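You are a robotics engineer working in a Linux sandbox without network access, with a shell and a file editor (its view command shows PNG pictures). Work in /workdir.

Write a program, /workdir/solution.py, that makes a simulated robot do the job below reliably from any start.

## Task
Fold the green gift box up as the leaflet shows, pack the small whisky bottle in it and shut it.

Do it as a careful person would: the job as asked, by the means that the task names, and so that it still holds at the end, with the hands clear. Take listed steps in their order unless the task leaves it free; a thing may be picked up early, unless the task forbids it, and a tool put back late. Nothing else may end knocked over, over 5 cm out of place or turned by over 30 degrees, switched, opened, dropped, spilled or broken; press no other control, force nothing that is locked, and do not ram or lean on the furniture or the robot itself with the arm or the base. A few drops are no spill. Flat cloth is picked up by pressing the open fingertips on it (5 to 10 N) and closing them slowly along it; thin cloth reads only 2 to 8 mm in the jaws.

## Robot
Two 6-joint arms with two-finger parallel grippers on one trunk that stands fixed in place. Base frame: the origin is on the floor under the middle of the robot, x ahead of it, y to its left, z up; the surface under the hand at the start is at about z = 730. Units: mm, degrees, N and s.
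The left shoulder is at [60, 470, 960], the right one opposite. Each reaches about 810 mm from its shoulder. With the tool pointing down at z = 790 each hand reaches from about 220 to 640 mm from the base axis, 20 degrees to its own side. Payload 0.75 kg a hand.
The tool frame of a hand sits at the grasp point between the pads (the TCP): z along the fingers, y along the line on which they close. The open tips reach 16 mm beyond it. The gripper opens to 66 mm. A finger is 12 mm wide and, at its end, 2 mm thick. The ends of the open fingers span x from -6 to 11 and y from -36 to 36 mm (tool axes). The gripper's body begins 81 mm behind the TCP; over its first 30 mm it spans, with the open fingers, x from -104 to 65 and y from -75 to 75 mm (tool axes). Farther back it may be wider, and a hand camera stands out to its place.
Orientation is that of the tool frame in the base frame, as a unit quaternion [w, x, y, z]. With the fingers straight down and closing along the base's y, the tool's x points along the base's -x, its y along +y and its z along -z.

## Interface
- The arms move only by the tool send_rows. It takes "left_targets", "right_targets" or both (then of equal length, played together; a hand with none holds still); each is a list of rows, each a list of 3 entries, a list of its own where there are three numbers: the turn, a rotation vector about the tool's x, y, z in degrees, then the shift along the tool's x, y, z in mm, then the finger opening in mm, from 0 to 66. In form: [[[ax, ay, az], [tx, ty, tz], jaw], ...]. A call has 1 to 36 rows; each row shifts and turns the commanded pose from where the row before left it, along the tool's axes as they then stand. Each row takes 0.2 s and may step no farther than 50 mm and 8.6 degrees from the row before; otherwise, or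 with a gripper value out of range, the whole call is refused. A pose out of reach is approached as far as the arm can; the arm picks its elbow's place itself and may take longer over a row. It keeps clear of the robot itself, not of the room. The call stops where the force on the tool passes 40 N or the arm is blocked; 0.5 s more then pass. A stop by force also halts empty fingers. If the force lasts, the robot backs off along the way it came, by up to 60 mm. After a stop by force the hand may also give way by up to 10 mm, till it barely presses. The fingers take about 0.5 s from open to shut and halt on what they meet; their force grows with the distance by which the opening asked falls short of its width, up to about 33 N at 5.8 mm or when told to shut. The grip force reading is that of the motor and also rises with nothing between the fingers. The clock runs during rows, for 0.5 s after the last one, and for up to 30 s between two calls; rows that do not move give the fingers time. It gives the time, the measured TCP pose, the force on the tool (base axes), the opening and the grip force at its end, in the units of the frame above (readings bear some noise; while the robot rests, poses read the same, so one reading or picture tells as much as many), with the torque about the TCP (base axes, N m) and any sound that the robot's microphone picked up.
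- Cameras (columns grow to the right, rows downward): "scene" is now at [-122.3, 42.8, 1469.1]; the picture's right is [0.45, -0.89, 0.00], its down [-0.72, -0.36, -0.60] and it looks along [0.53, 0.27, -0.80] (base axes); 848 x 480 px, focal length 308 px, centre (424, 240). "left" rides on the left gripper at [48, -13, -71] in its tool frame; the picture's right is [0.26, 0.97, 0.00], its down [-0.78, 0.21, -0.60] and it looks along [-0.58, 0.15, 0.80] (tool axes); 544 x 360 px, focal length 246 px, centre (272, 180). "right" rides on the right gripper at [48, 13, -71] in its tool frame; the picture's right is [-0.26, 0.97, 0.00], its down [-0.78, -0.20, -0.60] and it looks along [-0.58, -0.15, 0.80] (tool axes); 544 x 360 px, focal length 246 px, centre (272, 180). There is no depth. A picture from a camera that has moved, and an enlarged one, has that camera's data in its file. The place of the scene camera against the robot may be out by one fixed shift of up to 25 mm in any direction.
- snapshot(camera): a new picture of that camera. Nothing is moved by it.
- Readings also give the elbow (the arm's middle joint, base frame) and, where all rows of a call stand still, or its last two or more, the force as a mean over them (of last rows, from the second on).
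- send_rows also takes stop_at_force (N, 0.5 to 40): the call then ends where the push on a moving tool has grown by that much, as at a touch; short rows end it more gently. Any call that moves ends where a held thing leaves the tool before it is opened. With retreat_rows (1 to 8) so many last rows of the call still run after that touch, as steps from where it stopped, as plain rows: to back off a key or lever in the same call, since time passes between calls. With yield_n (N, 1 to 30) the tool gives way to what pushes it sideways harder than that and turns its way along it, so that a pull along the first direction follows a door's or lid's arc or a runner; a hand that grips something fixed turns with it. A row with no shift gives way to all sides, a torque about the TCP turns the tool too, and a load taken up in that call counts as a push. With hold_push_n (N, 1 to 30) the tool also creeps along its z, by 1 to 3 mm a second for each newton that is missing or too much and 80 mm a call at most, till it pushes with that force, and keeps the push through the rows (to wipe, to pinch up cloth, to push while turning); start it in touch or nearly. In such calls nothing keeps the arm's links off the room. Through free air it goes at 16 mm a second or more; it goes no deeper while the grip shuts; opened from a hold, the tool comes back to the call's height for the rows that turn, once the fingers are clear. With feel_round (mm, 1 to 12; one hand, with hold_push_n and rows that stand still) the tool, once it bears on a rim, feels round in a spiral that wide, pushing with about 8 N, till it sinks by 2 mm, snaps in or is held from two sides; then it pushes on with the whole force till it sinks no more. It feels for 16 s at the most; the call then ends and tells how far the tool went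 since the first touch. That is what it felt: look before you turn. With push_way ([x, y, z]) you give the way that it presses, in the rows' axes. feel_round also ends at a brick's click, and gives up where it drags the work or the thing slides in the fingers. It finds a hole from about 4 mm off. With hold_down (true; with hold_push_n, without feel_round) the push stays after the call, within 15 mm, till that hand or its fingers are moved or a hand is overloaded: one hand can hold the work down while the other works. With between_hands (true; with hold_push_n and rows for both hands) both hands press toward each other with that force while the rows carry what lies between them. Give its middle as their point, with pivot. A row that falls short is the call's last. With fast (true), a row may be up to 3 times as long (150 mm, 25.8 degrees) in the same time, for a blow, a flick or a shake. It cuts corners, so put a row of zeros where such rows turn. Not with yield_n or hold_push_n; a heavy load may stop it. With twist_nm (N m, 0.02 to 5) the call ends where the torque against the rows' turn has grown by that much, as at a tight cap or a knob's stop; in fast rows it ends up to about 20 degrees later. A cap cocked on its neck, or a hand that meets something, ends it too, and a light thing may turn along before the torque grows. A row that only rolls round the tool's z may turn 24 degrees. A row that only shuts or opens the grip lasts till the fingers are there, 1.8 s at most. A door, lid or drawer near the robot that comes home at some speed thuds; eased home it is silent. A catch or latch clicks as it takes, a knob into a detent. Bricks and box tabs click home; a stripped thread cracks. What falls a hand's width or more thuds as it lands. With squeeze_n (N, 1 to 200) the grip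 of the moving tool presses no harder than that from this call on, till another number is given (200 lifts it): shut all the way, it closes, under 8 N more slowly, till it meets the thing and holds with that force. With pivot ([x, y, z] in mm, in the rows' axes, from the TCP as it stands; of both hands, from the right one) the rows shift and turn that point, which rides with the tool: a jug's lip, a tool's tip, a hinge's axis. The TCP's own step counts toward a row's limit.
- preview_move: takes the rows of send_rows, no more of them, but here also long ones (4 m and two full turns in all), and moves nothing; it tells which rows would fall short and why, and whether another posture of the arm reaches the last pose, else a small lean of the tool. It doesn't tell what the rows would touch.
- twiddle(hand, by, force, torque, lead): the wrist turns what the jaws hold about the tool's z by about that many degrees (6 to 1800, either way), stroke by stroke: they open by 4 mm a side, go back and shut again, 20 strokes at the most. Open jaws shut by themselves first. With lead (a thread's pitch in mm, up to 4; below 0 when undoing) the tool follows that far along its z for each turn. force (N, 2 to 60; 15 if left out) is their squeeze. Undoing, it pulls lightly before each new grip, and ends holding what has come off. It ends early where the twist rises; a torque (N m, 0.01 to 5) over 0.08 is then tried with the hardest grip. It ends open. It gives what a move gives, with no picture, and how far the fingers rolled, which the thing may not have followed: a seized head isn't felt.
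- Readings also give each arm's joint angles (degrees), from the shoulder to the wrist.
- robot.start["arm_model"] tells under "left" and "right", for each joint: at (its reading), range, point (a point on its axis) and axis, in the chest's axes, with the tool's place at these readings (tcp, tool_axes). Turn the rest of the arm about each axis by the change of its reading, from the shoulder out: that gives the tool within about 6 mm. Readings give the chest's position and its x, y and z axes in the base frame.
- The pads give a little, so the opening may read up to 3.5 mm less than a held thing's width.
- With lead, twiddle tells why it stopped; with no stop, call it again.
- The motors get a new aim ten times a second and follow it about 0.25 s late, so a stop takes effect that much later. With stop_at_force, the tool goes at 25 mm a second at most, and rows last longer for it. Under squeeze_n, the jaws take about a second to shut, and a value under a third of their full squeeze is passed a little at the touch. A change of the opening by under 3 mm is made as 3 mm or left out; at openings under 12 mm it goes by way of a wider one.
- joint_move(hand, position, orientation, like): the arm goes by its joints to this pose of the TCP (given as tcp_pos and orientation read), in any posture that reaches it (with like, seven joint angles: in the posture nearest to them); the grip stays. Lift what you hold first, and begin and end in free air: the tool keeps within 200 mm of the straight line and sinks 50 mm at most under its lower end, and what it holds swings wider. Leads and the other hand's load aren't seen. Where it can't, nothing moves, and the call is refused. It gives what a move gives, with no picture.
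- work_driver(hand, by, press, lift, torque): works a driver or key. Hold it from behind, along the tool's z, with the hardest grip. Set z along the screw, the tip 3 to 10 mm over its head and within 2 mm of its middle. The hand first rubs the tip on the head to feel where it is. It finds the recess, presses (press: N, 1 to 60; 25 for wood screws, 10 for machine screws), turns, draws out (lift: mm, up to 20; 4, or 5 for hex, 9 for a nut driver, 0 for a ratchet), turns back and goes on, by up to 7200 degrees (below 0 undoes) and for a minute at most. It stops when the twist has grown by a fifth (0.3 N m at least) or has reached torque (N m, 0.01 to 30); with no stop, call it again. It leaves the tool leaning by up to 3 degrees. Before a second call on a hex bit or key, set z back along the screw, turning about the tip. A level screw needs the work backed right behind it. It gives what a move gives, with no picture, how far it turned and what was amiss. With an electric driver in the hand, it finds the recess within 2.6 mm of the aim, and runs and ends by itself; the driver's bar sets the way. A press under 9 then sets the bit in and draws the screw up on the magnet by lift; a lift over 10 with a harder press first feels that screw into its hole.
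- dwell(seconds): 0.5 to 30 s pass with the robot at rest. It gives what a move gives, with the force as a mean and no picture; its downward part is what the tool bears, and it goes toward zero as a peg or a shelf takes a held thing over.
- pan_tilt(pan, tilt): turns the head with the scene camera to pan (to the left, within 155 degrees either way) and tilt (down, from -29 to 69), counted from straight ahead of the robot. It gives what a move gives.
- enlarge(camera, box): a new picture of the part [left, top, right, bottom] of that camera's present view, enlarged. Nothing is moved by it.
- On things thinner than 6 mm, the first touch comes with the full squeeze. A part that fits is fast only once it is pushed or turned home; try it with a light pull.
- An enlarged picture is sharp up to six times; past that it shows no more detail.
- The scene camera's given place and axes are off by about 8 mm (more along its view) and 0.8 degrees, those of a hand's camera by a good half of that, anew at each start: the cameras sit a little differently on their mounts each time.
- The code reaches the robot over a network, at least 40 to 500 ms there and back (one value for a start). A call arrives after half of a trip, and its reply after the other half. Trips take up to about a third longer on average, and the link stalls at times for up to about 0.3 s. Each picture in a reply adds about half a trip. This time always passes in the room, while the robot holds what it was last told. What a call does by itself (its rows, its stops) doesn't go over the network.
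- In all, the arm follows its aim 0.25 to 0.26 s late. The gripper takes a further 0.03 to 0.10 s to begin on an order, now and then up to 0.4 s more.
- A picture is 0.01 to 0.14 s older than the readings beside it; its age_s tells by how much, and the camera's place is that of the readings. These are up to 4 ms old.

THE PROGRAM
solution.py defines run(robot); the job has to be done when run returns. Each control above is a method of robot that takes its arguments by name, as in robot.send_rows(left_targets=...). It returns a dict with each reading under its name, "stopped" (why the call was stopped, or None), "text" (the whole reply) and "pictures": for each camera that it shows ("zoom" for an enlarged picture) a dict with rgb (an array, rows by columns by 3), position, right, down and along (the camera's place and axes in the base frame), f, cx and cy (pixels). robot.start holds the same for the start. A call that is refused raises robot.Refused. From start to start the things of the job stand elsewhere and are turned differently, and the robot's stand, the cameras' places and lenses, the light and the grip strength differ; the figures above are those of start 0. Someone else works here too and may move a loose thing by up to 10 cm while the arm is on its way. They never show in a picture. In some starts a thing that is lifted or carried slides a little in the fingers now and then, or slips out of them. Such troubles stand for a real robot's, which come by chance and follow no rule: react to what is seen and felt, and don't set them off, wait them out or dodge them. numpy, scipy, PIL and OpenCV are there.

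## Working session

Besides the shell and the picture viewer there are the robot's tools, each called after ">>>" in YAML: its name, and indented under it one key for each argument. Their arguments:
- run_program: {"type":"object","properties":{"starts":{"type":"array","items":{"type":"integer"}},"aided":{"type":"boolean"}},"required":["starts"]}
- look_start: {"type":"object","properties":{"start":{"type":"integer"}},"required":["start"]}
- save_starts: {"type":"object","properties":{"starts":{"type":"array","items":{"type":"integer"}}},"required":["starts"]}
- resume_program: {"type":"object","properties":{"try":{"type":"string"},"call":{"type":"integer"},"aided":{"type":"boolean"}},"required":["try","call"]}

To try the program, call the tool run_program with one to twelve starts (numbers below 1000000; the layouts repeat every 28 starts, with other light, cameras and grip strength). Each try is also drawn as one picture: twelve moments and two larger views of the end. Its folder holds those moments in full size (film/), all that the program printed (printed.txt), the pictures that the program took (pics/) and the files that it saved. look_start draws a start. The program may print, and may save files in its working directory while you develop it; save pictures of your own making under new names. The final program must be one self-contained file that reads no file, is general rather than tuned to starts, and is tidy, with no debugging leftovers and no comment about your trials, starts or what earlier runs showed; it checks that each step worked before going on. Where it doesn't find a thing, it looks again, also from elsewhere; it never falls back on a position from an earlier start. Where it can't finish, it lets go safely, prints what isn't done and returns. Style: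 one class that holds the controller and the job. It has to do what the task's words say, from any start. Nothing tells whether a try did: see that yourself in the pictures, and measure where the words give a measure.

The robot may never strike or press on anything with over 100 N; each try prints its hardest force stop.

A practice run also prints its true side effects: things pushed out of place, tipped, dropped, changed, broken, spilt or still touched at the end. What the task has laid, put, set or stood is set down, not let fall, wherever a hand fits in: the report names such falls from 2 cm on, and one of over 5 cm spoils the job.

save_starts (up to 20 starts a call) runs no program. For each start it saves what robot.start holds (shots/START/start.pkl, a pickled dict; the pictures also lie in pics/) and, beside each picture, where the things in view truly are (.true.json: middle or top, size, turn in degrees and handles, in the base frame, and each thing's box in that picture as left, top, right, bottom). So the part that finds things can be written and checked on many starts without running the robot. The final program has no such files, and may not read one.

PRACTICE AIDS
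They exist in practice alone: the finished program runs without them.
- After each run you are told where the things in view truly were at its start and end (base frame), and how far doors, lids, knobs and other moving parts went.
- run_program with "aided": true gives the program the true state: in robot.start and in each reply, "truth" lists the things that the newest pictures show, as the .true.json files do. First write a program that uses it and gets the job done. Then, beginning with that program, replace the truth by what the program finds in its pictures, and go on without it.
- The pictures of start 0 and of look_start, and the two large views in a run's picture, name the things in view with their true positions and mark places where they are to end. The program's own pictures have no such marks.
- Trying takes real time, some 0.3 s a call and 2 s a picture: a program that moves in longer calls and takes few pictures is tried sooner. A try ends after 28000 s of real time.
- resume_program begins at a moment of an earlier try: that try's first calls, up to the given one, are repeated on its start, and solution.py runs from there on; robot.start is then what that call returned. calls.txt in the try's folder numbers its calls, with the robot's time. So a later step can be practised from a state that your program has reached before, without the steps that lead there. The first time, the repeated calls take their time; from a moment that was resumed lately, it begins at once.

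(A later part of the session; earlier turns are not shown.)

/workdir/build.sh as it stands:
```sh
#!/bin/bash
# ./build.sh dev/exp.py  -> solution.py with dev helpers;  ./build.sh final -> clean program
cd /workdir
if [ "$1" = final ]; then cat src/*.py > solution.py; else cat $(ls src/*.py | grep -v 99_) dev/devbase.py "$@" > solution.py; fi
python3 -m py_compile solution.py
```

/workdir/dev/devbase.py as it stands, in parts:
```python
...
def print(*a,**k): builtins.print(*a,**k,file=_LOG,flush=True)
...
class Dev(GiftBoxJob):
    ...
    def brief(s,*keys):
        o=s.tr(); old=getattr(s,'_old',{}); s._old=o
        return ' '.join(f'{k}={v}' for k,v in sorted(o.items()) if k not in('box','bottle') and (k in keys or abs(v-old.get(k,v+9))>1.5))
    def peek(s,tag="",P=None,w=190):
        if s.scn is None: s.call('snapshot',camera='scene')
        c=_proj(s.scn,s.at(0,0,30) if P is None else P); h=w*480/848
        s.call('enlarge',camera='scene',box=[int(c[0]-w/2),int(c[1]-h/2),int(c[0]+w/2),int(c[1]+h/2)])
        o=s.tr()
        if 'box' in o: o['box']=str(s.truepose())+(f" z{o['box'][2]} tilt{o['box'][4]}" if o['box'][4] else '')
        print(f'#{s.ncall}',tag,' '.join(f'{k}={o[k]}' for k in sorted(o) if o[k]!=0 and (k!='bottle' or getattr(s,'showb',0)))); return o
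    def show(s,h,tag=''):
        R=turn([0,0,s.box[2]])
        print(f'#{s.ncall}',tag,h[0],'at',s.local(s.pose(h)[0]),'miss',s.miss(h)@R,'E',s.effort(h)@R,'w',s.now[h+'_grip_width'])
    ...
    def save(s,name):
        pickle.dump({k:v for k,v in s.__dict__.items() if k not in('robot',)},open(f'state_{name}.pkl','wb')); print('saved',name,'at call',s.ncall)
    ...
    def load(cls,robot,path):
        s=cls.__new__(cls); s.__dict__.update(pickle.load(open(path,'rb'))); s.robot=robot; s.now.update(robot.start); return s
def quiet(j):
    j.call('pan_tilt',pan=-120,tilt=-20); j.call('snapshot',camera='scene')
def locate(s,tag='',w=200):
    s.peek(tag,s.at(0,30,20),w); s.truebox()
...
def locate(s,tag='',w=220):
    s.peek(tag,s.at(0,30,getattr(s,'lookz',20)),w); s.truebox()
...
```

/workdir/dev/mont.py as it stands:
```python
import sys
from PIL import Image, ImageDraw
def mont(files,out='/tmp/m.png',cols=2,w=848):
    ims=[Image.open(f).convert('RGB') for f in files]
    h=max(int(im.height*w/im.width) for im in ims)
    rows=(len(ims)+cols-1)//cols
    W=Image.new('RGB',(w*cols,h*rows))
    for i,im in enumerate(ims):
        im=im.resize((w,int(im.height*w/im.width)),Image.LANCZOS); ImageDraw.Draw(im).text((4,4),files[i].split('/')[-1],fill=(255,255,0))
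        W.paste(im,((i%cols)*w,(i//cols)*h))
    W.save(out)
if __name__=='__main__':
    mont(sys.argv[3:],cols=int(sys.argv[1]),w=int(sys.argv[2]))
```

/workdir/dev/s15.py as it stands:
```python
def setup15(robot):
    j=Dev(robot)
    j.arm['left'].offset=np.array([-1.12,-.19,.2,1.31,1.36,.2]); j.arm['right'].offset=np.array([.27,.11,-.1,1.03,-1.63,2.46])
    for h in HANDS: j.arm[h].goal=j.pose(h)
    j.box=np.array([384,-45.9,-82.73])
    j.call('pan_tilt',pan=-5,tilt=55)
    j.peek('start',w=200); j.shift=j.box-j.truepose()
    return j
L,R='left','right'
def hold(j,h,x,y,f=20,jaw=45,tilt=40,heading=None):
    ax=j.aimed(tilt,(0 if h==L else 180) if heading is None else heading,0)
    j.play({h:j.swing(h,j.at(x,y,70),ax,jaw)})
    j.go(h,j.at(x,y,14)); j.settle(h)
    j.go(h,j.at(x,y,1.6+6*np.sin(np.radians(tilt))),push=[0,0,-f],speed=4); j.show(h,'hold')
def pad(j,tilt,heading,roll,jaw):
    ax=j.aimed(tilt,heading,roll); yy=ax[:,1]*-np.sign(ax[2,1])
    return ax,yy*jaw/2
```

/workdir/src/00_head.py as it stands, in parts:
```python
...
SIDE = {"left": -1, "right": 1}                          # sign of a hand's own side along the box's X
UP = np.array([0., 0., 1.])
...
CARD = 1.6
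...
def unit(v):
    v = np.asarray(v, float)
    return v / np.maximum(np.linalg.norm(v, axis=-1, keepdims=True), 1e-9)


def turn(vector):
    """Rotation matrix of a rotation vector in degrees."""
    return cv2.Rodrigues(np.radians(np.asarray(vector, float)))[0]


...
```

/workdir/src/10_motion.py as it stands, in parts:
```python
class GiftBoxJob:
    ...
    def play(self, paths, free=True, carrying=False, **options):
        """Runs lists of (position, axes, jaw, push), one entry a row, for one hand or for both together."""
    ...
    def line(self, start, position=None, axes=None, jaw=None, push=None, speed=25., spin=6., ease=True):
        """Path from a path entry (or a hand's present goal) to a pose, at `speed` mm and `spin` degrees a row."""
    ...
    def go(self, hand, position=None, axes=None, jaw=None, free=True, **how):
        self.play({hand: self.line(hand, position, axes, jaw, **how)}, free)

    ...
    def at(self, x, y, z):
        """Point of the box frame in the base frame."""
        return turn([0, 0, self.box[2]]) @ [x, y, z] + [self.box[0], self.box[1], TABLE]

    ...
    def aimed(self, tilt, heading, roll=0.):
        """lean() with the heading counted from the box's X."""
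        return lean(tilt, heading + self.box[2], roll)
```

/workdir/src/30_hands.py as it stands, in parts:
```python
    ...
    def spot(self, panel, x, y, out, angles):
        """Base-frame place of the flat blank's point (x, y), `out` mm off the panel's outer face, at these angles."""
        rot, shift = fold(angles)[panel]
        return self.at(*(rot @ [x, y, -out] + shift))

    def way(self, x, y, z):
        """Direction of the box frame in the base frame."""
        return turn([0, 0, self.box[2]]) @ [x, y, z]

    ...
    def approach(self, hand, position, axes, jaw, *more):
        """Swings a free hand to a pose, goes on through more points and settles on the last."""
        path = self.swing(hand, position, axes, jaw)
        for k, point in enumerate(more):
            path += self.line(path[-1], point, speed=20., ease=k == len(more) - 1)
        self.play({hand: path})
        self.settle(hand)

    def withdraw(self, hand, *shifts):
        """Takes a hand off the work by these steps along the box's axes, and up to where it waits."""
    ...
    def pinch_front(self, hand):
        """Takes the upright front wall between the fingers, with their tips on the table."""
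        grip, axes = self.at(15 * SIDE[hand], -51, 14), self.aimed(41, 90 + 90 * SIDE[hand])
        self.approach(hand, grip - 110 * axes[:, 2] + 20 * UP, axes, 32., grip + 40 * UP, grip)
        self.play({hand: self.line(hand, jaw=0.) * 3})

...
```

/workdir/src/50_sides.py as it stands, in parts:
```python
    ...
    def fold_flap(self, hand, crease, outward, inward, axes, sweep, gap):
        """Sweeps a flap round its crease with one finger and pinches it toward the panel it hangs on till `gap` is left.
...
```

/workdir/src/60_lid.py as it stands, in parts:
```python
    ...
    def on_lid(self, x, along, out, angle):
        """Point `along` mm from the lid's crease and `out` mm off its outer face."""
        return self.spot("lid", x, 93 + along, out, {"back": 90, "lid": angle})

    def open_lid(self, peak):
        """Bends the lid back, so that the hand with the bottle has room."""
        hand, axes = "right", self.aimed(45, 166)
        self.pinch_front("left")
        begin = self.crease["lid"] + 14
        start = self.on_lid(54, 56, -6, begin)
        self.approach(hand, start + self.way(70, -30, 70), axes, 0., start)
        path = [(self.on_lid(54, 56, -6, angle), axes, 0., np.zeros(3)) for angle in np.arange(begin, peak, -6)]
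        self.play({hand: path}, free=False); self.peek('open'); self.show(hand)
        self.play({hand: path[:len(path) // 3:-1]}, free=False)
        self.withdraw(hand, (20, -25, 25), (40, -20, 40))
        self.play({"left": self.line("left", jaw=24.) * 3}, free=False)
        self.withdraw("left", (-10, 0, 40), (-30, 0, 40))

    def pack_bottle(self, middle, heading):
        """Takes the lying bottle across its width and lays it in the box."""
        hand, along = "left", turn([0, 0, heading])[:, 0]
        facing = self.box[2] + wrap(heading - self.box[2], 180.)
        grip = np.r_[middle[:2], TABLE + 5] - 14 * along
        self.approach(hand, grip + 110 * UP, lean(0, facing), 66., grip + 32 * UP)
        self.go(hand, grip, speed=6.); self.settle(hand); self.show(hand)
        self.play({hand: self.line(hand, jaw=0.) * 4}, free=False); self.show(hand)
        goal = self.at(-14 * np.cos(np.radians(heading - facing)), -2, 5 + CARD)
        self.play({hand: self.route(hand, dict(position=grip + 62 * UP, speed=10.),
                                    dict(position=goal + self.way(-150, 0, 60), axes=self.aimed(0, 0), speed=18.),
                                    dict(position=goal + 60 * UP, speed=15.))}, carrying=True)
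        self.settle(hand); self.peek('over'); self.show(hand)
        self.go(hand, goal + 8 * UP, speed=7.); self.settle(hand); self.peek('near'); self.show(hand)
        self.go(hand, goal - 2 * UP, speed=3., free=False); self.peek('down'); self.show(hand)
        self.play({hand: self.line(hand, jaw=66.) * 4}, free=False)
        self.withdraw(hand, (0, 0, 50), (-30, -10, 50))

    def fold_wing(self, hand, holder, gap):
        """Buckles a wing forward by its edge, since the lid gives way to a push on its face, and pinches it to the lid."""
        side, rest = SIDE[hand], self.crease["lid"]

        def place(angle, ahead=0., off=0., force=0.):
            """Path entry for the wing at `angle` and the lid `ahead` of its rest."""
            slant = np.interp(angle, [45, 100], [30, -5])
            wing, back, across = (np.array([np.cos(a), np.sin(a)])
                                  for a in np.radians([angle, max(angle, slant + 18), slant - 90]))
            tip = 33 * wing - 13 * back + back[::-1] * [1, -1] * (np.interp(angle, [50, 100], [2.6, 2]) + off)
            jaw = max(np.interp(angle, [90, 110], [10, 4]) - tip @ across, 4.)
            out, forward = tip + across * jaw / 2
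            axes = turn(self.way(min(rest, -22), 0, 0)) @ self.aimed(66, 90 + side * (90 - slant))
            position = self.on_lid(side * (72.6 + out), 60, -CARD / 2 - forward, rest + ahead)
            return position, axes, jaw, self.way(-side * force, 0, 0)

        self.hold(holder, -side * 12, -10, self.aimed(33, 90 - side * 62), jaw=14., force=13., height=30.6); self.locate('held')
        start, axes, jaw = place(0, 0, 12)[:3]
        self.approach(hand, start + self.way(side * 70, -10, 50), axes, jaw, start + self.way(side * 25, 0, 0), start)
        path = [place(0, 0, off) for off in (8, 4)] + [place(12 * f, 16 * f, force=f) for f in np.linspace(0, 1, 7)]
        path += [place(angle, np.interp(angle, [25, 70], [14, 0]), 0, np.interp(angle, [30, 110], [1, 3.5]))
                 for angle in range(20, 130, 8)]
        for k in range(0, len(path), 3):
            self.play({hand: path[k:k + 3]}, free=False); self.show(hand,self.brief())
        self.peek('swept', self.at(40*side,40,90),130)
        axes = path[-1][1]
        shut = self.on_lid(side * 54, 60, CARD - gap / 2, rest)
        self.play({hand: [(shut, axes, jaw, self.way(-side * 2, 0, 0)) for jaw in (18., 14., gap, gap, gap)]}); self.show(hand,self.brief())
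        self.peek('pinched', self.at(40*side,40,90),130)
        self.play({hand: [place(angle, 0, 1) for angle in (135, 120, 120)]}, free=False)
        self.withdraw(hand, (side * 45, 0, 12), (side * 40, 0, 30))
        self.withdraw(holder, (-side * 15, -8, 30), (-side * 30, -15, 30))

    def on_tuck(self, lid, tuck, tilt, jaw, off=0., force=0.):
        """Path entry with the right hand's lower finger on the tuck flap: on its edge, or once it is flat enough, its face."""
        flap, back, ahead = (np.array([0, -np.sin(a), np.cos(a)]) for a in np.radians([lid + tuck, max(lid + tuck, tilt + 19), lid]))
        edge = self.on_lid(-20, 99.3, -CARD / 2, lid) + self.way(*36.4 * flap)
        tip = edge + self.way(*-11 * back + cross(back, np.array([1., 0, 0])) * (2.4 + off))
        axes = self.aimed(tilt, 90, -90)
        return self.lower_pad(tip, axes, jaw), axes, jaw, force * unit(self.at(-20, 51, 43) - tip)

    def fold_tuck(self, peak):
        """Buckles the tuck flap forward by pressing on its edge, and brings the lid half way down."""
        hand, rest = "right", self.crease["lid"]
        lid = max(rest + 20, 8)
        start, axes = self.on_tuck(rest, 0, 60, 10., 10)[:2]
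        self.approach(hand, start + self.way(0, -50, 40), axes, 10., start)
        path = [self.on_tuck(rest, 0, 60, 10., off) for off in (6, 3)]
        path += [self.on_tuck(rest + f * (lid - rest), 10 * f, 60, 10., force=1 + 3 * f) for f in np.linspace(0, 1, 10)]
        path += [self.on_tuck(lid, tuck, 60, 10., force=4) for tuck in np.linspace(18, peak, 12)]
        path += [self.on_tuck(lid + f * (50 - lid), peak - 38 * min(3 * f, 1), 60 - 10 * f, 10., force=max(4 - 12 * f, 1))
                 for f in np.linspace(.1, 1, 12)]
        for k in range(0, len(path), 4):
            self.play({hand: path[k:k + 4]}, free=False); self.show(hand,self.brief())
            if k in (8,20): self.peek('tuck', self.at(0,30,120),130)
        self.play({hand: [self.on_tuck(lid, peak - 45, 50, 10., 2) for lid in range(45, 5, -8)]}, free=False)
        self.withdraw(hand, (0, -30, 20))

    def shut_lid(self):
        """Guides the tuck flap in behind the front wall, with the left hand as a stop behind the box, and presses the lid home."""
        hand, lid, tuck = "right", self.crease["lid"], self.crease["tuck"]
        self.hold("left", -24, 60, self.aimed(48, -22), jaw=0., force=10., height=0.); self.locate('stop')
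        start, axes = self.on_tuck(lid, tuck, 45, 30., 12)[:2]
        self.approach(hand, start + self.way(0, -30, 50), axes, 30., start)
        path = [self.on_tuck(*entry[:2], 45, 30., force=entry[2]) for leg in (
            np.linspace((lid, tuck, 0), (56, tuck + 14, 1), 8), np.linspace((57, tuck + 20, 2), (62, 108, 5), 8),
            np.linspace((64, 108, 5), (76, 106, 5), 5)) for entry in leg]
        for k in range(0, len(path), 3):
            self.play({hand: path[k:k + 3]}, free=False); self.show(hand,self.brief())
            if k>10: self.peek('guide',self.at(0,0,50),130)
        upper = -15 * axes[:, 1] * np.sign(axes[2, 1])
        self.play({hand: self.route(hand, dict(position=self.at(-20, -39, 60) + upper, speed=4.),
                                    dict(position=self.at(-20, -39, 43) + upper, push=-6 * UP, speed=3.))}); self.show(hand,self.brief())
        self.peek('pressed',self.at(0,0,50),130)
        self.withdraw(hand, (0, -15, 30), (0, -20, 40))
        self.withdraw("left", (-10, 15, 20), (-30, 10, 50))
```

```bash
cd /workdir && ./lf 60 250 && ./mz 8 4 400
```

```text
#360 held box=[424.1 0.3 -85.6] lid=-31 wR=2.6
#366 lid=-31 tuck=0.0 wR=2.6 r at [101.4 95.1 86.2] miss [ 1.6 2. -1.3] E [ 0.7 -1.4 1.2] w 3.8
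#367 lid=-24 wR=6.4 r at [101.6 84.9 92.5] miss [ 2. 1.5 -1.7] E [-0.2 -1. 1.1] w 3.8
#368 lid=-19 wR=13 r at [101.5 74. 96.8] miss [ 2.4 1.4 -2.3] E [-0.9 -0.9 1.2] w 3.8
#369 wR=19 r at [101.2 73.6 97.1] miss [ 7. 6.3 -3.7] E [-0.7 -2.9 2.6] w 7.0
#370 lid=-26 wR=64 r at [ 86.8 72.2 100.9] miss [-1.5 -1.3 2.1] E [-2.4 0.9 -1.2] w 20.2
#371 lid=-13 wR=39 r at [77.3 78.5 99.1] miss [-0.9 0.9 2.3] E [-2.4 -0.3 -0.5] w 30.1
#372 lid=-4.8 wR=32 r at [ 58.4 72.5 107.8] miss [-8.9 -2.7 9.6] E [-1.7 0.3 -2.3] w 24.3
#373 r at [ 54. 72.7 103.2] miss [-8.2 -2.9 5.2] E [-1.3 -0.3 -0.8] w 21.1
#374 swept box=[424.5 0.6 -85.3] lid=-5.7 wR=31
#375 lid=-16 r at [ 47.3 79.8 102.9] miss [-6.7 -1.6 8.4] E [-0.7 0. -2. ] w 6.7
#376 pinched box=[424.5 0.7 -85.2] lid=-16 wR=31
#383 wingR box=[424.5 0.7 -85.3] lid=-18 wR=31
saved wingR at call 383
#390 held box=[424.5 0.6 -85.3] lid=-18 wR=31
#396 lid=-18 l at [-101.3 82.3 96.5] miss [-1.5 0.6 0.5] E [ 2.2 1.6 -1.5] w 3.5
#397 lid=-14 wL=3.3 l at [-101.9 73.5 100.3] miss [-2.2 2.9 -0. ] E [ 0.6 -0.8 0.1] w 3.2
#398 lid=-8.2 wL=9.0 l at [-101.7 62.9 102.2] miss [-2.6 3.9 -0.4] E [ 0.2 -1.8 1. ] w 3.2
#399 wL=13 l at [-101.9 60.6 101.9] miss [-7.6 7.1 -1. ] E [ 4.9 0.5 -1.2] w 6.1
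#400 lid=-16 wL=60 l at [-88.4 59.4 103.3] miss [-0. -0.6 0.8] E [ 3.1 1. -1. ] w 20.5
#401 lid=-0.8 wL=44 l at [-77.1 63.5 102.5] miss [ 1.1 -0.9 1. ] E [ 2.5 0.2 -0.3] w 27.5
#402 lid=4.4 wL=32 wR=23 l at [-63.7 62.7 104.3] miss [3.6 0.9 1.9] E [ 1. -1.3 0.4] w 23.4
#403 l at [-58.2 61.9 104.2] miss [ 4. -0.3 2. ] E [ 1.1 -0.9 0.3] w 20.2
#404 swept box=[425.8 0.4 -86.1] lid=4.4 wL=32 wR=23
#405 lid=-4.3 l at [-51.5 66.7 100.3] miss [ 2.5 -1.5 -0. ] E [ 0.5 -0.4 0.5] w 6.7
#406 pinched box=[425.9 0.4 -86.1] lid=-4.3 wL=32 wR=23
#413 wingL box=[425.7 0.3 -86.2] lid=-7.3 wL=32 wR=23
saved wings at call 413
```

View /tmp/m.png

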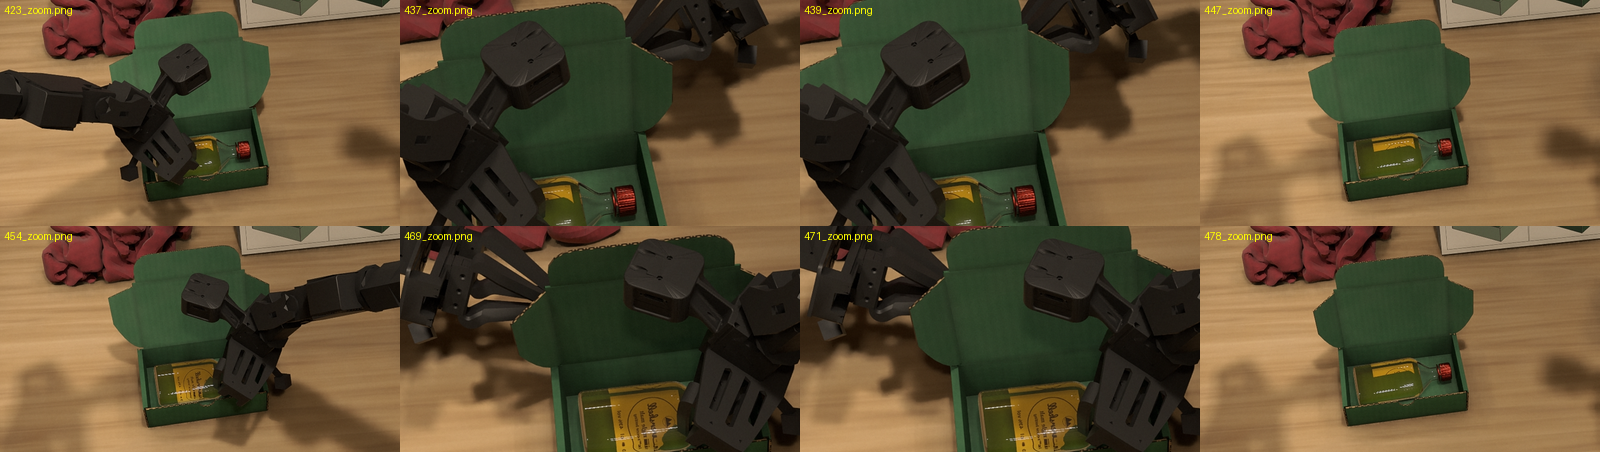

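```bash
cd /workdir && cat runs/038_start15/log.txt | tr -s ' ' | sed -E 's/ (eb|ef|i|o|t)[LR]=(8[6-9]|9[01])//g' | cut -c1-220; grep -n -A42 "def hold_lid\|def fold_wing" runs/038_start15/solution.py | sed -n 1,60p | cut -c1-190; ls runs/038_start15/pics/*zoom.png; python3 dev/mont.py 3 520 $(ls runs/038_start15/pics/*zoom.png | tail -6)
```

```text
#363 upright B=90 F=89 box=[425.1 0.7 -85.2] lid=-1.0 wL=0.2 wR=2.6
#363 l at [-53.6 50.6 102.8] miss [-0.3 0.3 0. ] F [ 4.4 6.5 -5. ] w 0.6
#373 B=91 tuck=0.0 wR=28 r at [ 72.4 61.6 103.5] miss [17.8 15.5 0.7] F [7.5 5.1 0.8] w 31.4
#374 r at [ 68.1 58.1 102.3] miss [13.5 9.2 -0.5] F [ 9.4 -5.2 3.6] w 7.0
#377 wing B=90 F=89 box=[ 395.7 39.3 -107.7] lid=-12 wL=1.2 wR=14
#384 lid=-6.9 wL=1.8 wR=14 l at [-54.5 57. 101.3] miss [ 0.1 -0.4 -0.2] F [-1.5 -6.5 2.2] w 31.7
#385 lid=-12 l at [-55.1 60.9 99.3] miss [-0.5 -0.4 -2.1] F [-0.8 -8. 2.3] w 5.8
#389 wing B=91 F=89 box=[375. 29.5 -95.1] lid=-12 wL=1.4 wR=14
#399 lid=13 r at [ 4.1 65. 119.3] miss [-0.9 1.3 -0.7] F [-5.7 6. -1.3] w 32.0
#400 lid=2.1 r at [ 4.9 70.3 120.6] miss [-0.1 -1.7 0.6] F [ 7.4 -5.8 0.3] w 0.0
#401 tuck B=91 F=89 box=[374.9 29.6 -95.1] lid=2.1 tuck=0.8 wL=1.4 wR=14
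#408 folded box=[375. 29.7 -95. ] lid=2.2 tuck=0.8 wL=1.4 wR=14
saved folded at call 408
#412 lid=7.4 l at [-46.6 53.3 115.2] miss [-1.6 1.7 0.4] F [ 1.7 6.4 -3.5] w 0.0
#413 lid=16 l at [-45.7 37.3 117.6] miss [-0.7 2.3 1.9] F [ 3. 5.9 -4. ] w 0.0
#414 lid=25 l at [-46.3 21.4 114.7] miss [-1.3 3.3 1.9] F [ 3.5 6.6 -3.5] w 0.0
#415 lid=30 l at [-46.9 6. 109.2] miss [-1.9 4.2 3.2] F [ 2.6 6.4 -3.6] w 0.0
#416 lid=42 l at [-46.4 -8.5 100.2] miss [-1.4 4.5 4.9] F [2.3 5.9 0.2] w 0.0
#417 shut B=92 F=90 box=[368. 31.1 -91.5] lid=42 tuck=0.8 wL=1.4 wR=14
#418 lid=56 tR=92 wL=-0.4 wR=4.9 l at [-45.4 -18.7 86.3] miss [-0.4 5.3 5.2] F [0.8 2.5 2.6] w 0.0
#419 shut B=92 F=90 box=[368. 31.1 -91.5] lid=56 tR=92 tuck=0.8 wL=-0.9 wR=4.1
#420 lid=72 tR=94 wL=-12 wR=-7.4 l at [-45.4 -25.6 68.6] miss [-0.4 4.6 3.9] F [-0.3 2. 4.1] w 0.0
#421 shut B=92 F=90 box=[368. 31.2 -91.3] iR=85 lid=72 tR=94 tuck=0.8 wL=-12 wR=-7.9
#422 iL=83 lid=87 tL=96 wL=-17 wR=-19 l at [-45. -28.6 51.3] miss [0. 4.4 4. ] F [-0.8 0.6 5.5] w 0.0
#423 shut B=92 F=90 box=[368. 31.3 -91.3] iL=83 iR=84 lid=87 tL=96 tR=95 tuck=0.8 wL=-17 wR=-19
#424 l at [-46. -29.4 49.5] miss [-1. 3.6 2.2] F [1.1 1.1 5.4] w 0.0
#425 l at [-46. -29.5 49.2] miss [-1. 3.5 1.9] F [2.7 2.3 9.9] w 0.0
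#426 l at [-46.1 -29.7 49.1] miss [-1.1 3.3 1.8] F [ 4. 1.8 15.1] w 0.0
#430 shut box=[367.5 31.8 -91.1] iL=83 iR=83 lid=53 tL=96 tR=96 tuck=-0.8 wL=-7.2 wR=-2.3
runs/038_start15/pics/418_zoom.png
runs/038_start15/pics/425_zoom.png
runs/038_start15/pics/440_zoom.png
runs/038_start15/pics/453_zoom.png
runs/038_start15/pics/465_zoom.png
runs/038_start15/pics/473_zoom.png
runs/038_start15/pics/482_zoom.png
runs/038_start15/pics/484_zoom.png
runs/038_start15/pics/486_zoom.png
runs/038_start15/pics/488_zoom.png
runs/038_start15/pics/495_zoom.png
```

View /tmp/m.png

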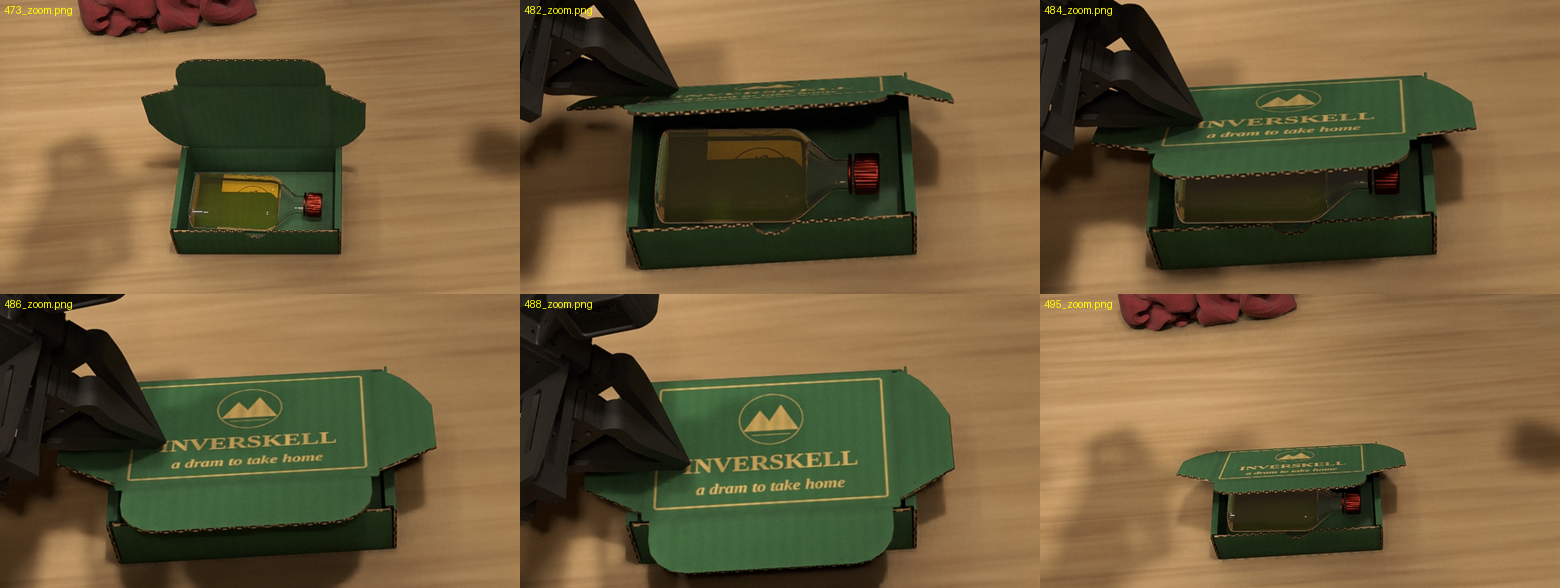

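```bash
cd /workdir
python3 - <<'E'
s=open('src/60_lid.py').read()
a=s.index("    def open_lid"); b=s.index("    def pack_bottle")
c=s.index("    def fold_wing"); d=s.index("    def on_tuck"); e=s.index("    def fold_tuck"); f=s.index("    def shut_lid")
new='''    def fold_wing(self, hand, holder, gap):
        """Folds a wing in while the other hand holds the lid upright and presses the box on the table through it."""
        side, rest = SIDE[hand], self.crease["lid"]
        grip, axes = self.on_lid(side * 28, 86, -CARD / 2, rest), self.aimed(35, 90 - side * 90)
        self.approach(holder, grip - 95 * axes[:, 2], axes, 30., grip)
        self.play({holder: self.line(holder, jaw=0.) * 4}, free=False)
        self.go(holder, self.on_lid(side * 28, 86, -CARD / 2, 0), push=-12 * UP, speed=5.); self.locate('held'); self.show(holder)
        sweep = [(23, -12), (23, -1), (22, 5), (19, 11), (14, 17), (7, 21), (-2, 22), (-14, 20)]
        leave = self.fold_flap(hand, self.on_lid(side * 72.6, 58, -CARD / 2, 0), self.way(side, 0, 0), self.way(0, -1, 0),
                               self.aimed(62, 90 + 90 * side), sweep, gap)
        self.peek('pinched', self.at(40*side,40,90),130)
        self.play({hand: leave}, free=False)
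        self.withdraw(hand, (side * 25, 0, 8), (side * 40, 0, 30))
        self.go(holder, push=-UP)
        self.play({holder: self.line(holder, jaw=30.) * 3}, free=False)
        self.withdraw(holder, (-side * 20, 0, 30), (-side * 40, 0, 45))

    def fold_tuck(self, peak, back):
        """Takes the tuck flap by its edge, bends it forward to `peak` and the lid back, so that the bottle can go in."""
        def place(lid, tuck, force=0.):
            point = self.spot("tuck", 28, 218, -CARD / 2, {"back": 90, "lid": lid, "tuck": tuck})
            axes = turn(self.way(lid + tuck, 0, 0)) @ self.aimed(32, 180)
            return point, axes, 0., force * unit(self.at(28, 51, 20) - point)

        hand, begin = "right", (self.crease["lid"], self.crease["tuck"], 0)
        self.pinch_front("left")
        grip, axes = place(*begin)[:2]
        self.approach(hand, grip - 60 * axes[:, 2], axes, 30., grip)
        self.play({hand: self.line(hand, jaw=0.) * 4}, free=False)
        stages = [begin, (begin[0] + 4, 22, 1), (-15, 60, 2.5), (-45, peak - 10, 3.5), (back, peak, 3.5)]
        path = [place(*entry) for a, b in zip(stages, stages[1:]) for entry in np.linspace(a, b, 7)[1:]]
        for k in range(0, len(path), 3):
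            self.play({hand: path[k:k + 3]}, free=False); self.show(hand,self.brief())
        self.peek('tuck', self.at(0,80,90),160)
        self.play({hand: [place(*entry) for entry in np.linspace(stages[-1], (.45 * back, .53 * peak, 0), 9)[1:]]}, free=False); self.show(hand,self.brief())
        self.play({hand: self.line(hand, jaw=30.) * 3}, free=False); self.show(hand,self.brief())
        self.withdraw(hand, (12, -8, 20), (30, -20, 30))
        self.play({"left": self.line("left", jaw=24.) * 3}, free=False)
        self.withdraw("left", (-10, 0, 40), (-30, -10, 40))

'''
open('src/60_lid.py','w').write(s[:a]+new+s[b:c]+s[d:e]+s[f:])
E
cat > dev/e26.py <<'E'
def run(robot):
    j=Dev.load(robot,'/workdir/runs/036_start15/state_sides.pkl'); at=j.at; j.showb=0; j.lookz=100
    j.crease={'lid':0,'tuck':0}; j.locate('begin')
    j.fold_wing(R,L,10); j.locate('wingR'); j.save('wingR')
    j.fold_wing(L,R,10); j.locate('wingL'); j.save('wings')
    j.fold_tuck(106,-70); j.locate('tuck'); j.save('tuck')
    quiet(j)
E
./build.sh dev/s15.py dev/e26.py && python3 dev/dry.py runs/036_start15/state_sides.pkl
```

```text
call 41 {'sing right': 3}
call 42 {'sing right': 0}
call 43 {'sing right': 1}
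call 44 {'sing right': 1}
call 45 {'sing right': 8}
call 50 {'sing right': 2}
dry ok: calls 56 time 102
```

```bash
cd /workdir && sed -i 's/@ self.aimed(32, 180)/@ self.aimed(np.interp(lid + tuck, [0, 28], [27, 5]), 180)/' src/60_lid.py && sed -i 's/self.withdraw(hand, (12, -8, 20), (30, -20, 30))/self.withdraw(hand, (3, -10, 22), (20, -25, 30))/' src/60_lid.py && ./build.sh dev/s15.py dev/e26.py && python3 dev/dry.py runs/036_start15/state_sides.pkl
```

```text
dry ok: calls 56 time 99
```

>>> resume_program:
  try: "036_start15"
  call: 312
  aided: true

```text
start 15: the program ran to its end; ended at 726 s after 85 calls; force stops 0; side effects: none; picture: runs/041_start15/film.png
truly, at the start (base frame, mm): green gift box middle [382.0, -50.0, 731.0], turned -83.0 degrees; small whisky bottle middle [469.0, 257.0, 796.0], turned 32.0 degrees; green gift box inside top [386.0, -50.0, 732.0], turned -83.0 degrees; green gift box front wall middle [311.0, -58.0, 731.0], turned to 0.0 degrees (shut 90.0, open 0.0); green gift box right front ear middle [324.0, -158.0, 731.0], turned to -0.0 degrees (shut 90.0, open 0.0); green gift box right outer wall middle [394.0, -152.0, 731.0], turned to -0.0 degrees (shut 90.0, open 0.0); green gift box right wall top middle [397.0, -175.0, 731.0], turned to 0.0 degrees (shut 90.0, open 0.0); green gift box left inner wall middle [366.0, 97.0, 731.0], turned to 0.0 degrees (shut 90.0, open 0.0); green gift box right inner wall middle [399.0, -197.0, 731.0], turned to 0.0 degrees (shut 90.0, open 0.0); green gift box back wall middle [454.0, -42.0, 731.0], turned to -0.0 degrees (shut 90.0, open 0.0); green gift box left wall top middle [368.0, 74.0, 731.0], turned to 0.0 degrees (shut 90.0, open 0.0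); green gift box left front ear middle [301.0, 41.0, 731.0], turned to -0.0 degrees (shut 90.0, open 0.0); green gift box right back ear middle [464.0, -142.0, 731.0], turned to 0.0 degrees (shut 90.0, open 0.0); green gift box left outer wall middle [371.0, 51.0, 731.0], turned to -0.0 degrees (shut 90.0, open 0.0); end post middle [496.0, 405.0, 753.0], turned 90.0 degrees; green gift box left back ear middle [441.0, 57.0, 731.0], turned to 0.0 degrees (shut 90.0, open 0.0)
truly, at the end (base frame, mm): green gift box middle [431.0, 36.0, 731.0], turned -104.0 degrees; small whisky bottle middle [499.0, 257.0, 744.0], turned 28.0 degrees; green gift box inside top [435.0, 35.0, 732.0], turned -104.0 degrees; green gift box left wall top middle [455.0, 137.0, 768.0], turned to 38.3 degrees (shut 90.0, open 0.0); green gift box left inner wall middle [451.0, 119.0, 779.0], turned to 61.9 degrees (shut 90.0, open 0.0); green gift box left front ear middle [415.0, 122.0, 756.0], turned to 86.8 degrees (shut 90.0, open 0.0); green gift box left lid wing middle [494.0, 97.0, 820.0], turned to 84.2 degrees (shut 90.0, open 0.0); green gift box left outer wall middle [453.0, 126.0, 748.0], turned to 55.6 degrees (shut 90.0, open 0.0); end post middle [496.0, 405.0, 753.0], turned 90.0 degrees; green gift box right lid wing middle [459.0, -48.0, 820.0], turned to 83.4 degrees (shut 90.0, open 0.0); green gift box right wall top middle [406.0, -68.0, 766.0], turned to 48.5 degrees (shut 90.0, open 0.0); green gift box left back ear middle [488.0, 105.0, 757.0], turned to 82.2 degrees (shut 90.0, open 0.0); green gift box tuck flap middle [491.0, 21.0, 885.0], turned to -26.7 degrees (shut 90.0, open 0.0); green gift box right inner wall middle [410.0, -49.0, 778.0], turned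 to 53.9 degrees (shut 90.0, open 0.0); green gift box front wall middle [376.0, 49.0, 751.0], turned to 73.1 degrees (shut 90.0, open 0.0); green gift box right outer wall middle [409.0, -56.0, 748.0], turned to 51.8 degrees (shut 90.0, open 0.0)
truly, parts that move: green gift box front wall turns from 90 (shut) to 0 (open) degrees: 0 at the start, 0 to 89.5 on the way, 73.1 at the end; green gift box right front ear turns from 90 (shut) to 0 (open) degrees: -0 at the start, -0 to 88.6 on the way, 86.6 at the end; green gift box right outer wall turns from 90 (shut) to 0 (open) degrees: -0 at the start, -0 to 89.3 on the way, 51.8 at the end; green gift box right wall top turns from 90 (shut) to 0 (open) degrees: 0 at the start, 0 to 89.2 on the way, 48.5 at the end; green gift box left inner wall turns from 90 (shut) to 0 (open) degrees: 0 at the start, 0 to 102.1 on the way, 61.9 at the end; green gift box right inner wall turns from 90 (shut) to 0 (open) degrees: 0 at the start, 0 to 99.4 on the way, 53.9 at the end; green gift box back wall turns from 90 (shut) to 0 (open) degrees: -0 at the start, -0 to 90.7 on the way, 65.8 at the end; green gift box left wall top turns from 90 (shut) to 0 (open) degrees: 0 at the start, 0 to 89 on the way, 38.3 at the end
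```

```bash
cd /workdir && ./lf 60 250 && ./mz 8 4 400
```

```text
#313 begin box=[424.3 -3.5 -86.2] lid=-0.3 wR=7.1
#321 held box=[424.7 -2.7 -86.2] lid=1.0 wR=7.1
#321 l at [ 28.3 47.6 130.5] miss [-0.5 -3. 1.7] E [ 3. 2.2 -14.3] w 1.0
#330 tuck=0.0 wR=129 r at [ 58. 45. 100.4] miss [-0.6 -0.5 -0.4] E [ 0.4 -0.2 0.3] w 30.1
#331 wR=154 r at [ 56.2 44.8 100.8] miss [-2.4 -2. 0. ] E [0.8 0. 0.2] w 9.6
#332 pinched box=[424.3 -0.6 -86.7] lid=0.6 wR=154
#340 wingR box=[423. -7. -85.7] lid=0.2 wR=83
saved wingR at call 340
#348 held box=[424.1 -10.8 -85.1] lid=0.2 wR=83
#348 r at [-26.7 49.4 125.5] miss [ 4.7 -1.2 -3.3] E [ -2.6 2.1 -12.2] w 0.6
#356 wL=128 wR=83 l at [-58.8 44.9 101.1] miss [-0.2 -0.6 0.3] E [ 0.9 0.6 -0.6] w 30.4
#357 wL=157 l at [-57.3 46. 100. ] miss [ 1.3 -0.8 -0.8] E [-1.7 -0.7 1.1] w 10.2
#358 pinched box=[423.8 -11.3 -84.8] lid=0.2 wL=157 wR=83
#366 wingL box=[420.3 -2.8 -85.4] wL=87 wR=83
saved wings at call 366
#379 B=69 F=75 iL=85 iR=74 lid=53 tL=34 tR=40 wL=114 wR=115 r at [ 26.2 40.9 163.4] miss [-1.8 -0.9 -3.7] E [ 1.8 -1.5 2.3] w 0.0
#380 tL=32 r at [ 27.5 32.1 160.1] miss [-0.5 -0.7 -4.8] E [ 1.6 -1.7 2.3] w 0.0
#381 r at [ 29.4 44.8 157. ] miss [ 1.4 -0.8 -5.6] E [ 0.8 -1.2 1.2] w 0.0
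#382 tL=29 r at [ 28.7 57.8 154.8] miss [ 0.7 -0.7 -2.1] E [-0.1 -0. -1.8] w 0.0
#383 tuck=3.9 r at [ 27.8 78.5 143.5] miss [-0.2 -3. -2.4] E [-1.2 1.4 -3. ] w 0.0
#384 iL=92 tL=26 tuck=13 r at [ 28.1 97.8 126.7] miss [ 0.1 -3.4 -2.5] E [-1.9 1.8 -3.8] w 0.0
#385 iL=94 iR=72 tuck=-20 wR=122 r at [ 29.6 116.5 120.2] miss [ 1.6 -0.5 5.4] E [-3.8 3.3 -7.7] w 0.0
#386 tL=23 tuck=-56 r at [ 30.4 130.7 103.3] miss [2.4 1.5 5.8] E [-2.8 0.9 -6.6] w 0.0
#387 tuck B=66 F=76 box=[428.4 3.1 -90.5] z741.0 tilt12 iL=95 iR=71 lid=57 tL=23 tR=37 tuck=-56 wL=113 wR=122
#388 iL=97 iR=70 tuck=-27 wR=124 r at [ 29.6 92.8 145.4] miss [ 1.6 0.6 -5.4] E [ 1.1 -1.9 3.2] w 0.0
#389 r at [ 29.1 92.4 147.7] miss [ 1.1 0.2 -3.1] E [ 0.5 -0.9 1.7] w 30.1
#395 tuck F=73 box=[ 430.6 35.6 -103.8] ebL=82 iL=62 iR=54 oL=56 tL=38 tR=48 tuck=-27 wL=84 wR=83
saved tuck at call 395
```

View /tmp/m.png

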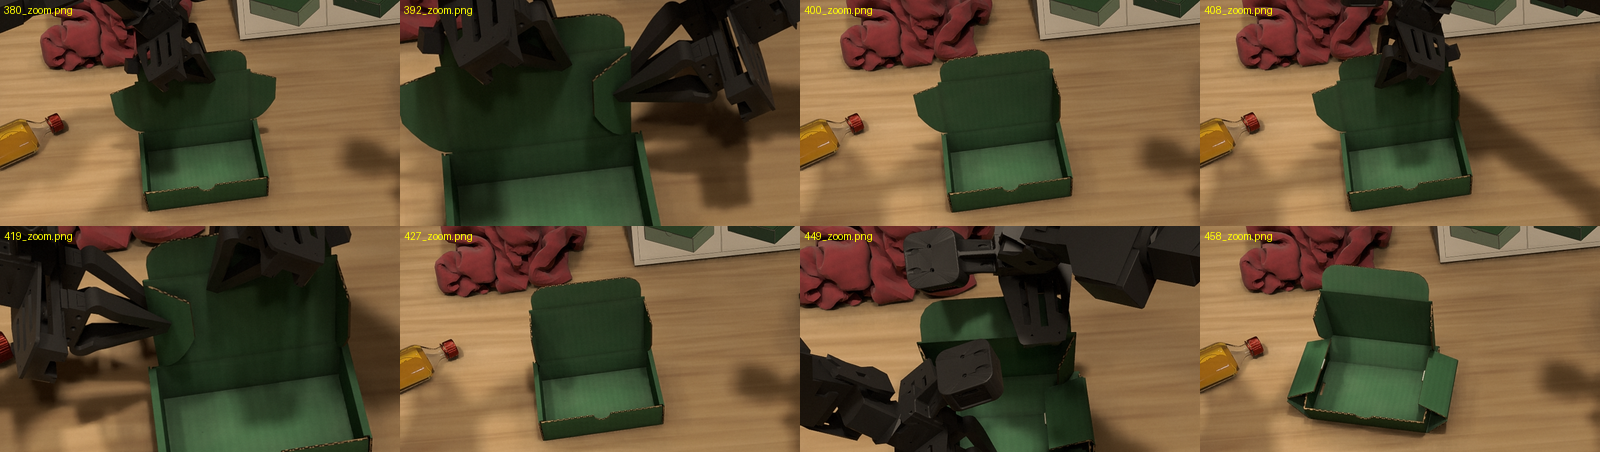

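```bash
cd /workdir && tail -36 runs/041_start15/calls.txt | cut -c1-150; ls runs/041_start15/film; grep -n "def dry\|lid " dev/dry.py | head -3
```

```text
362 662.8 s send_rows
363 664.2 s send_rows
364 667.3 s send_rows
365 670.4 s send_rows
366 670.7 s enlarge
367 675.4 s send_rows
368 676.6 s send_rows
369 677.6 s send_rows
370 678.8 s send_rows
371 679.9 s send_rows
372 681.4 s send_rows
373 685.8 s send_rows
374 686.9 s send_rows
375 688.4 s send_rows
376 689.4 s send_rows
377 690.6 s send_rows
378 692.3 s send_rows
379 693.8 s send_rows
380 695.2 s send_rows
381 696.7 s send_rows
382 698.3 s send_rows
383 699.7 s send_rows
384 701.2 s send_rows
385 702.7 s send_rows
386 704.1 s send_rows
387 704.5 s enlarge
388 707.2 s send_rows
389 708.6 s send_rows
390 711.3 s send_rows
391 714.2 s send_rows
392 715.6 s send_rows
393 718.7 s send_rows
394 721.6 s send_rows
395 722.0 s enlarge
396 724.9 s pan_tilt
397 725.2 s snapshot
00_572s.png
01_603s.png
02_603s.png
03_639s.png
04_639s.png
05_675s.png
06_675s.png
07_711s.png
08_711s.png
09_725s.png
10_725s.png
11_726s.png
44:                for h,(tip,R,jaw,_) in B.items(): w['lid '+h]=min(w.get('lid '+h,99),cKDTree(P).query(BODY[h]@R.T+tip)[0].min()-4)
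```

View /workdir/runs/041_start15/film.png

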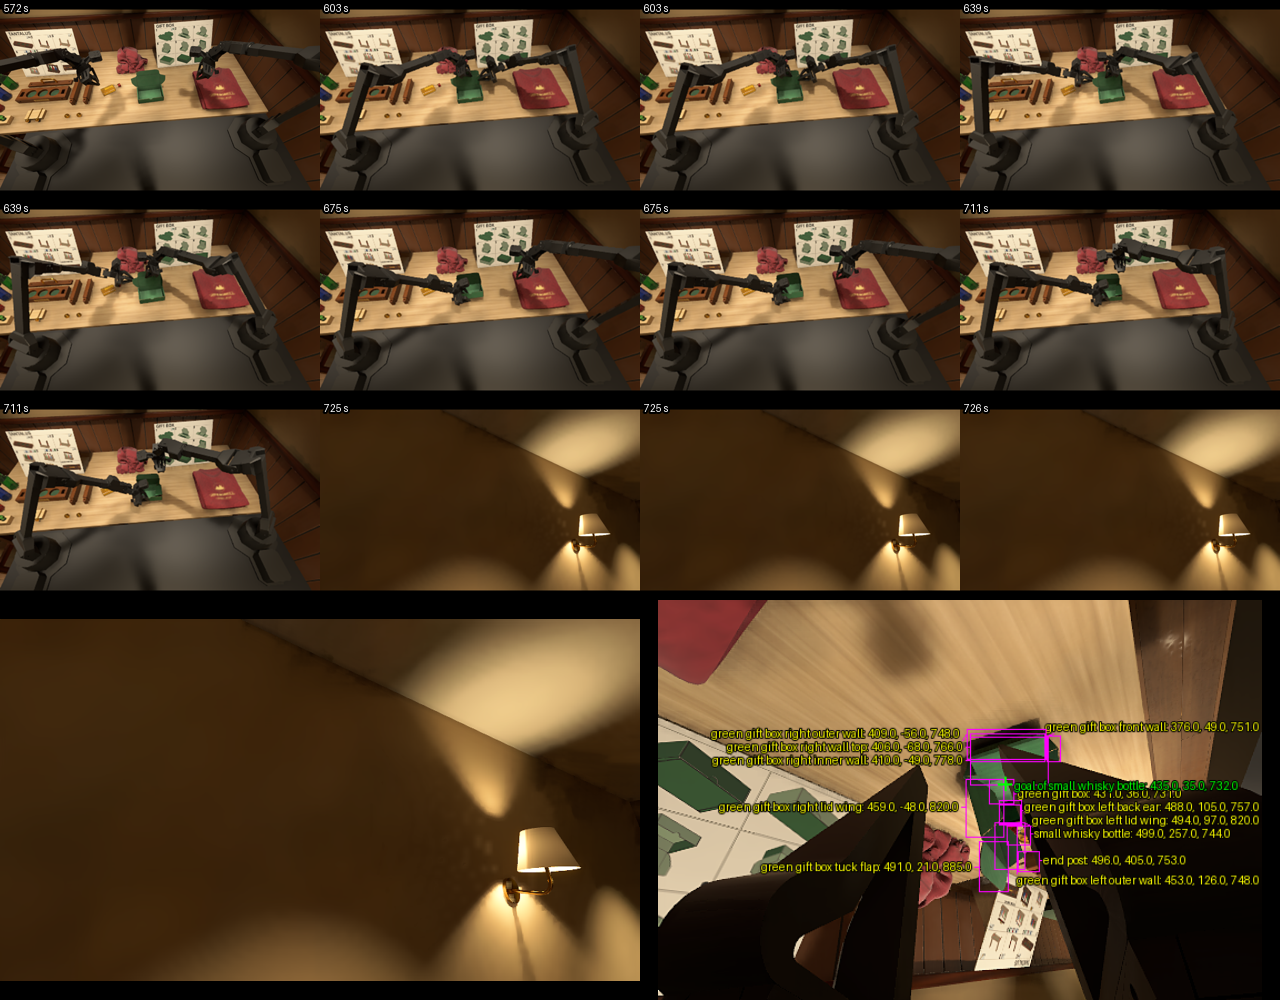

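```bash
cd /workdir && python3 - <<'E'
from PIL import Image
a=Image.open('runs/041_start15/film/05_675s.png'); print(a.size)
w,h=a.size
b=Image.open('runs/041_start15/film/07_711s.png')
o=Image.new('RGB',(1400,600))
o.paste(a.crop((int(w*.33),int(h*.25),int(w*.62),int(h*.65))).resize((700,600),Image.LANCZOS),(0,0))
o.paste(b.crop((int(w*.33),int(h*.25),int(w*.62),int(h*.65))).resize((700,600),Image.LANCZOS),(700,0))
o.save('/tmp/m.png')
E
```

```text
(640, 400)
```

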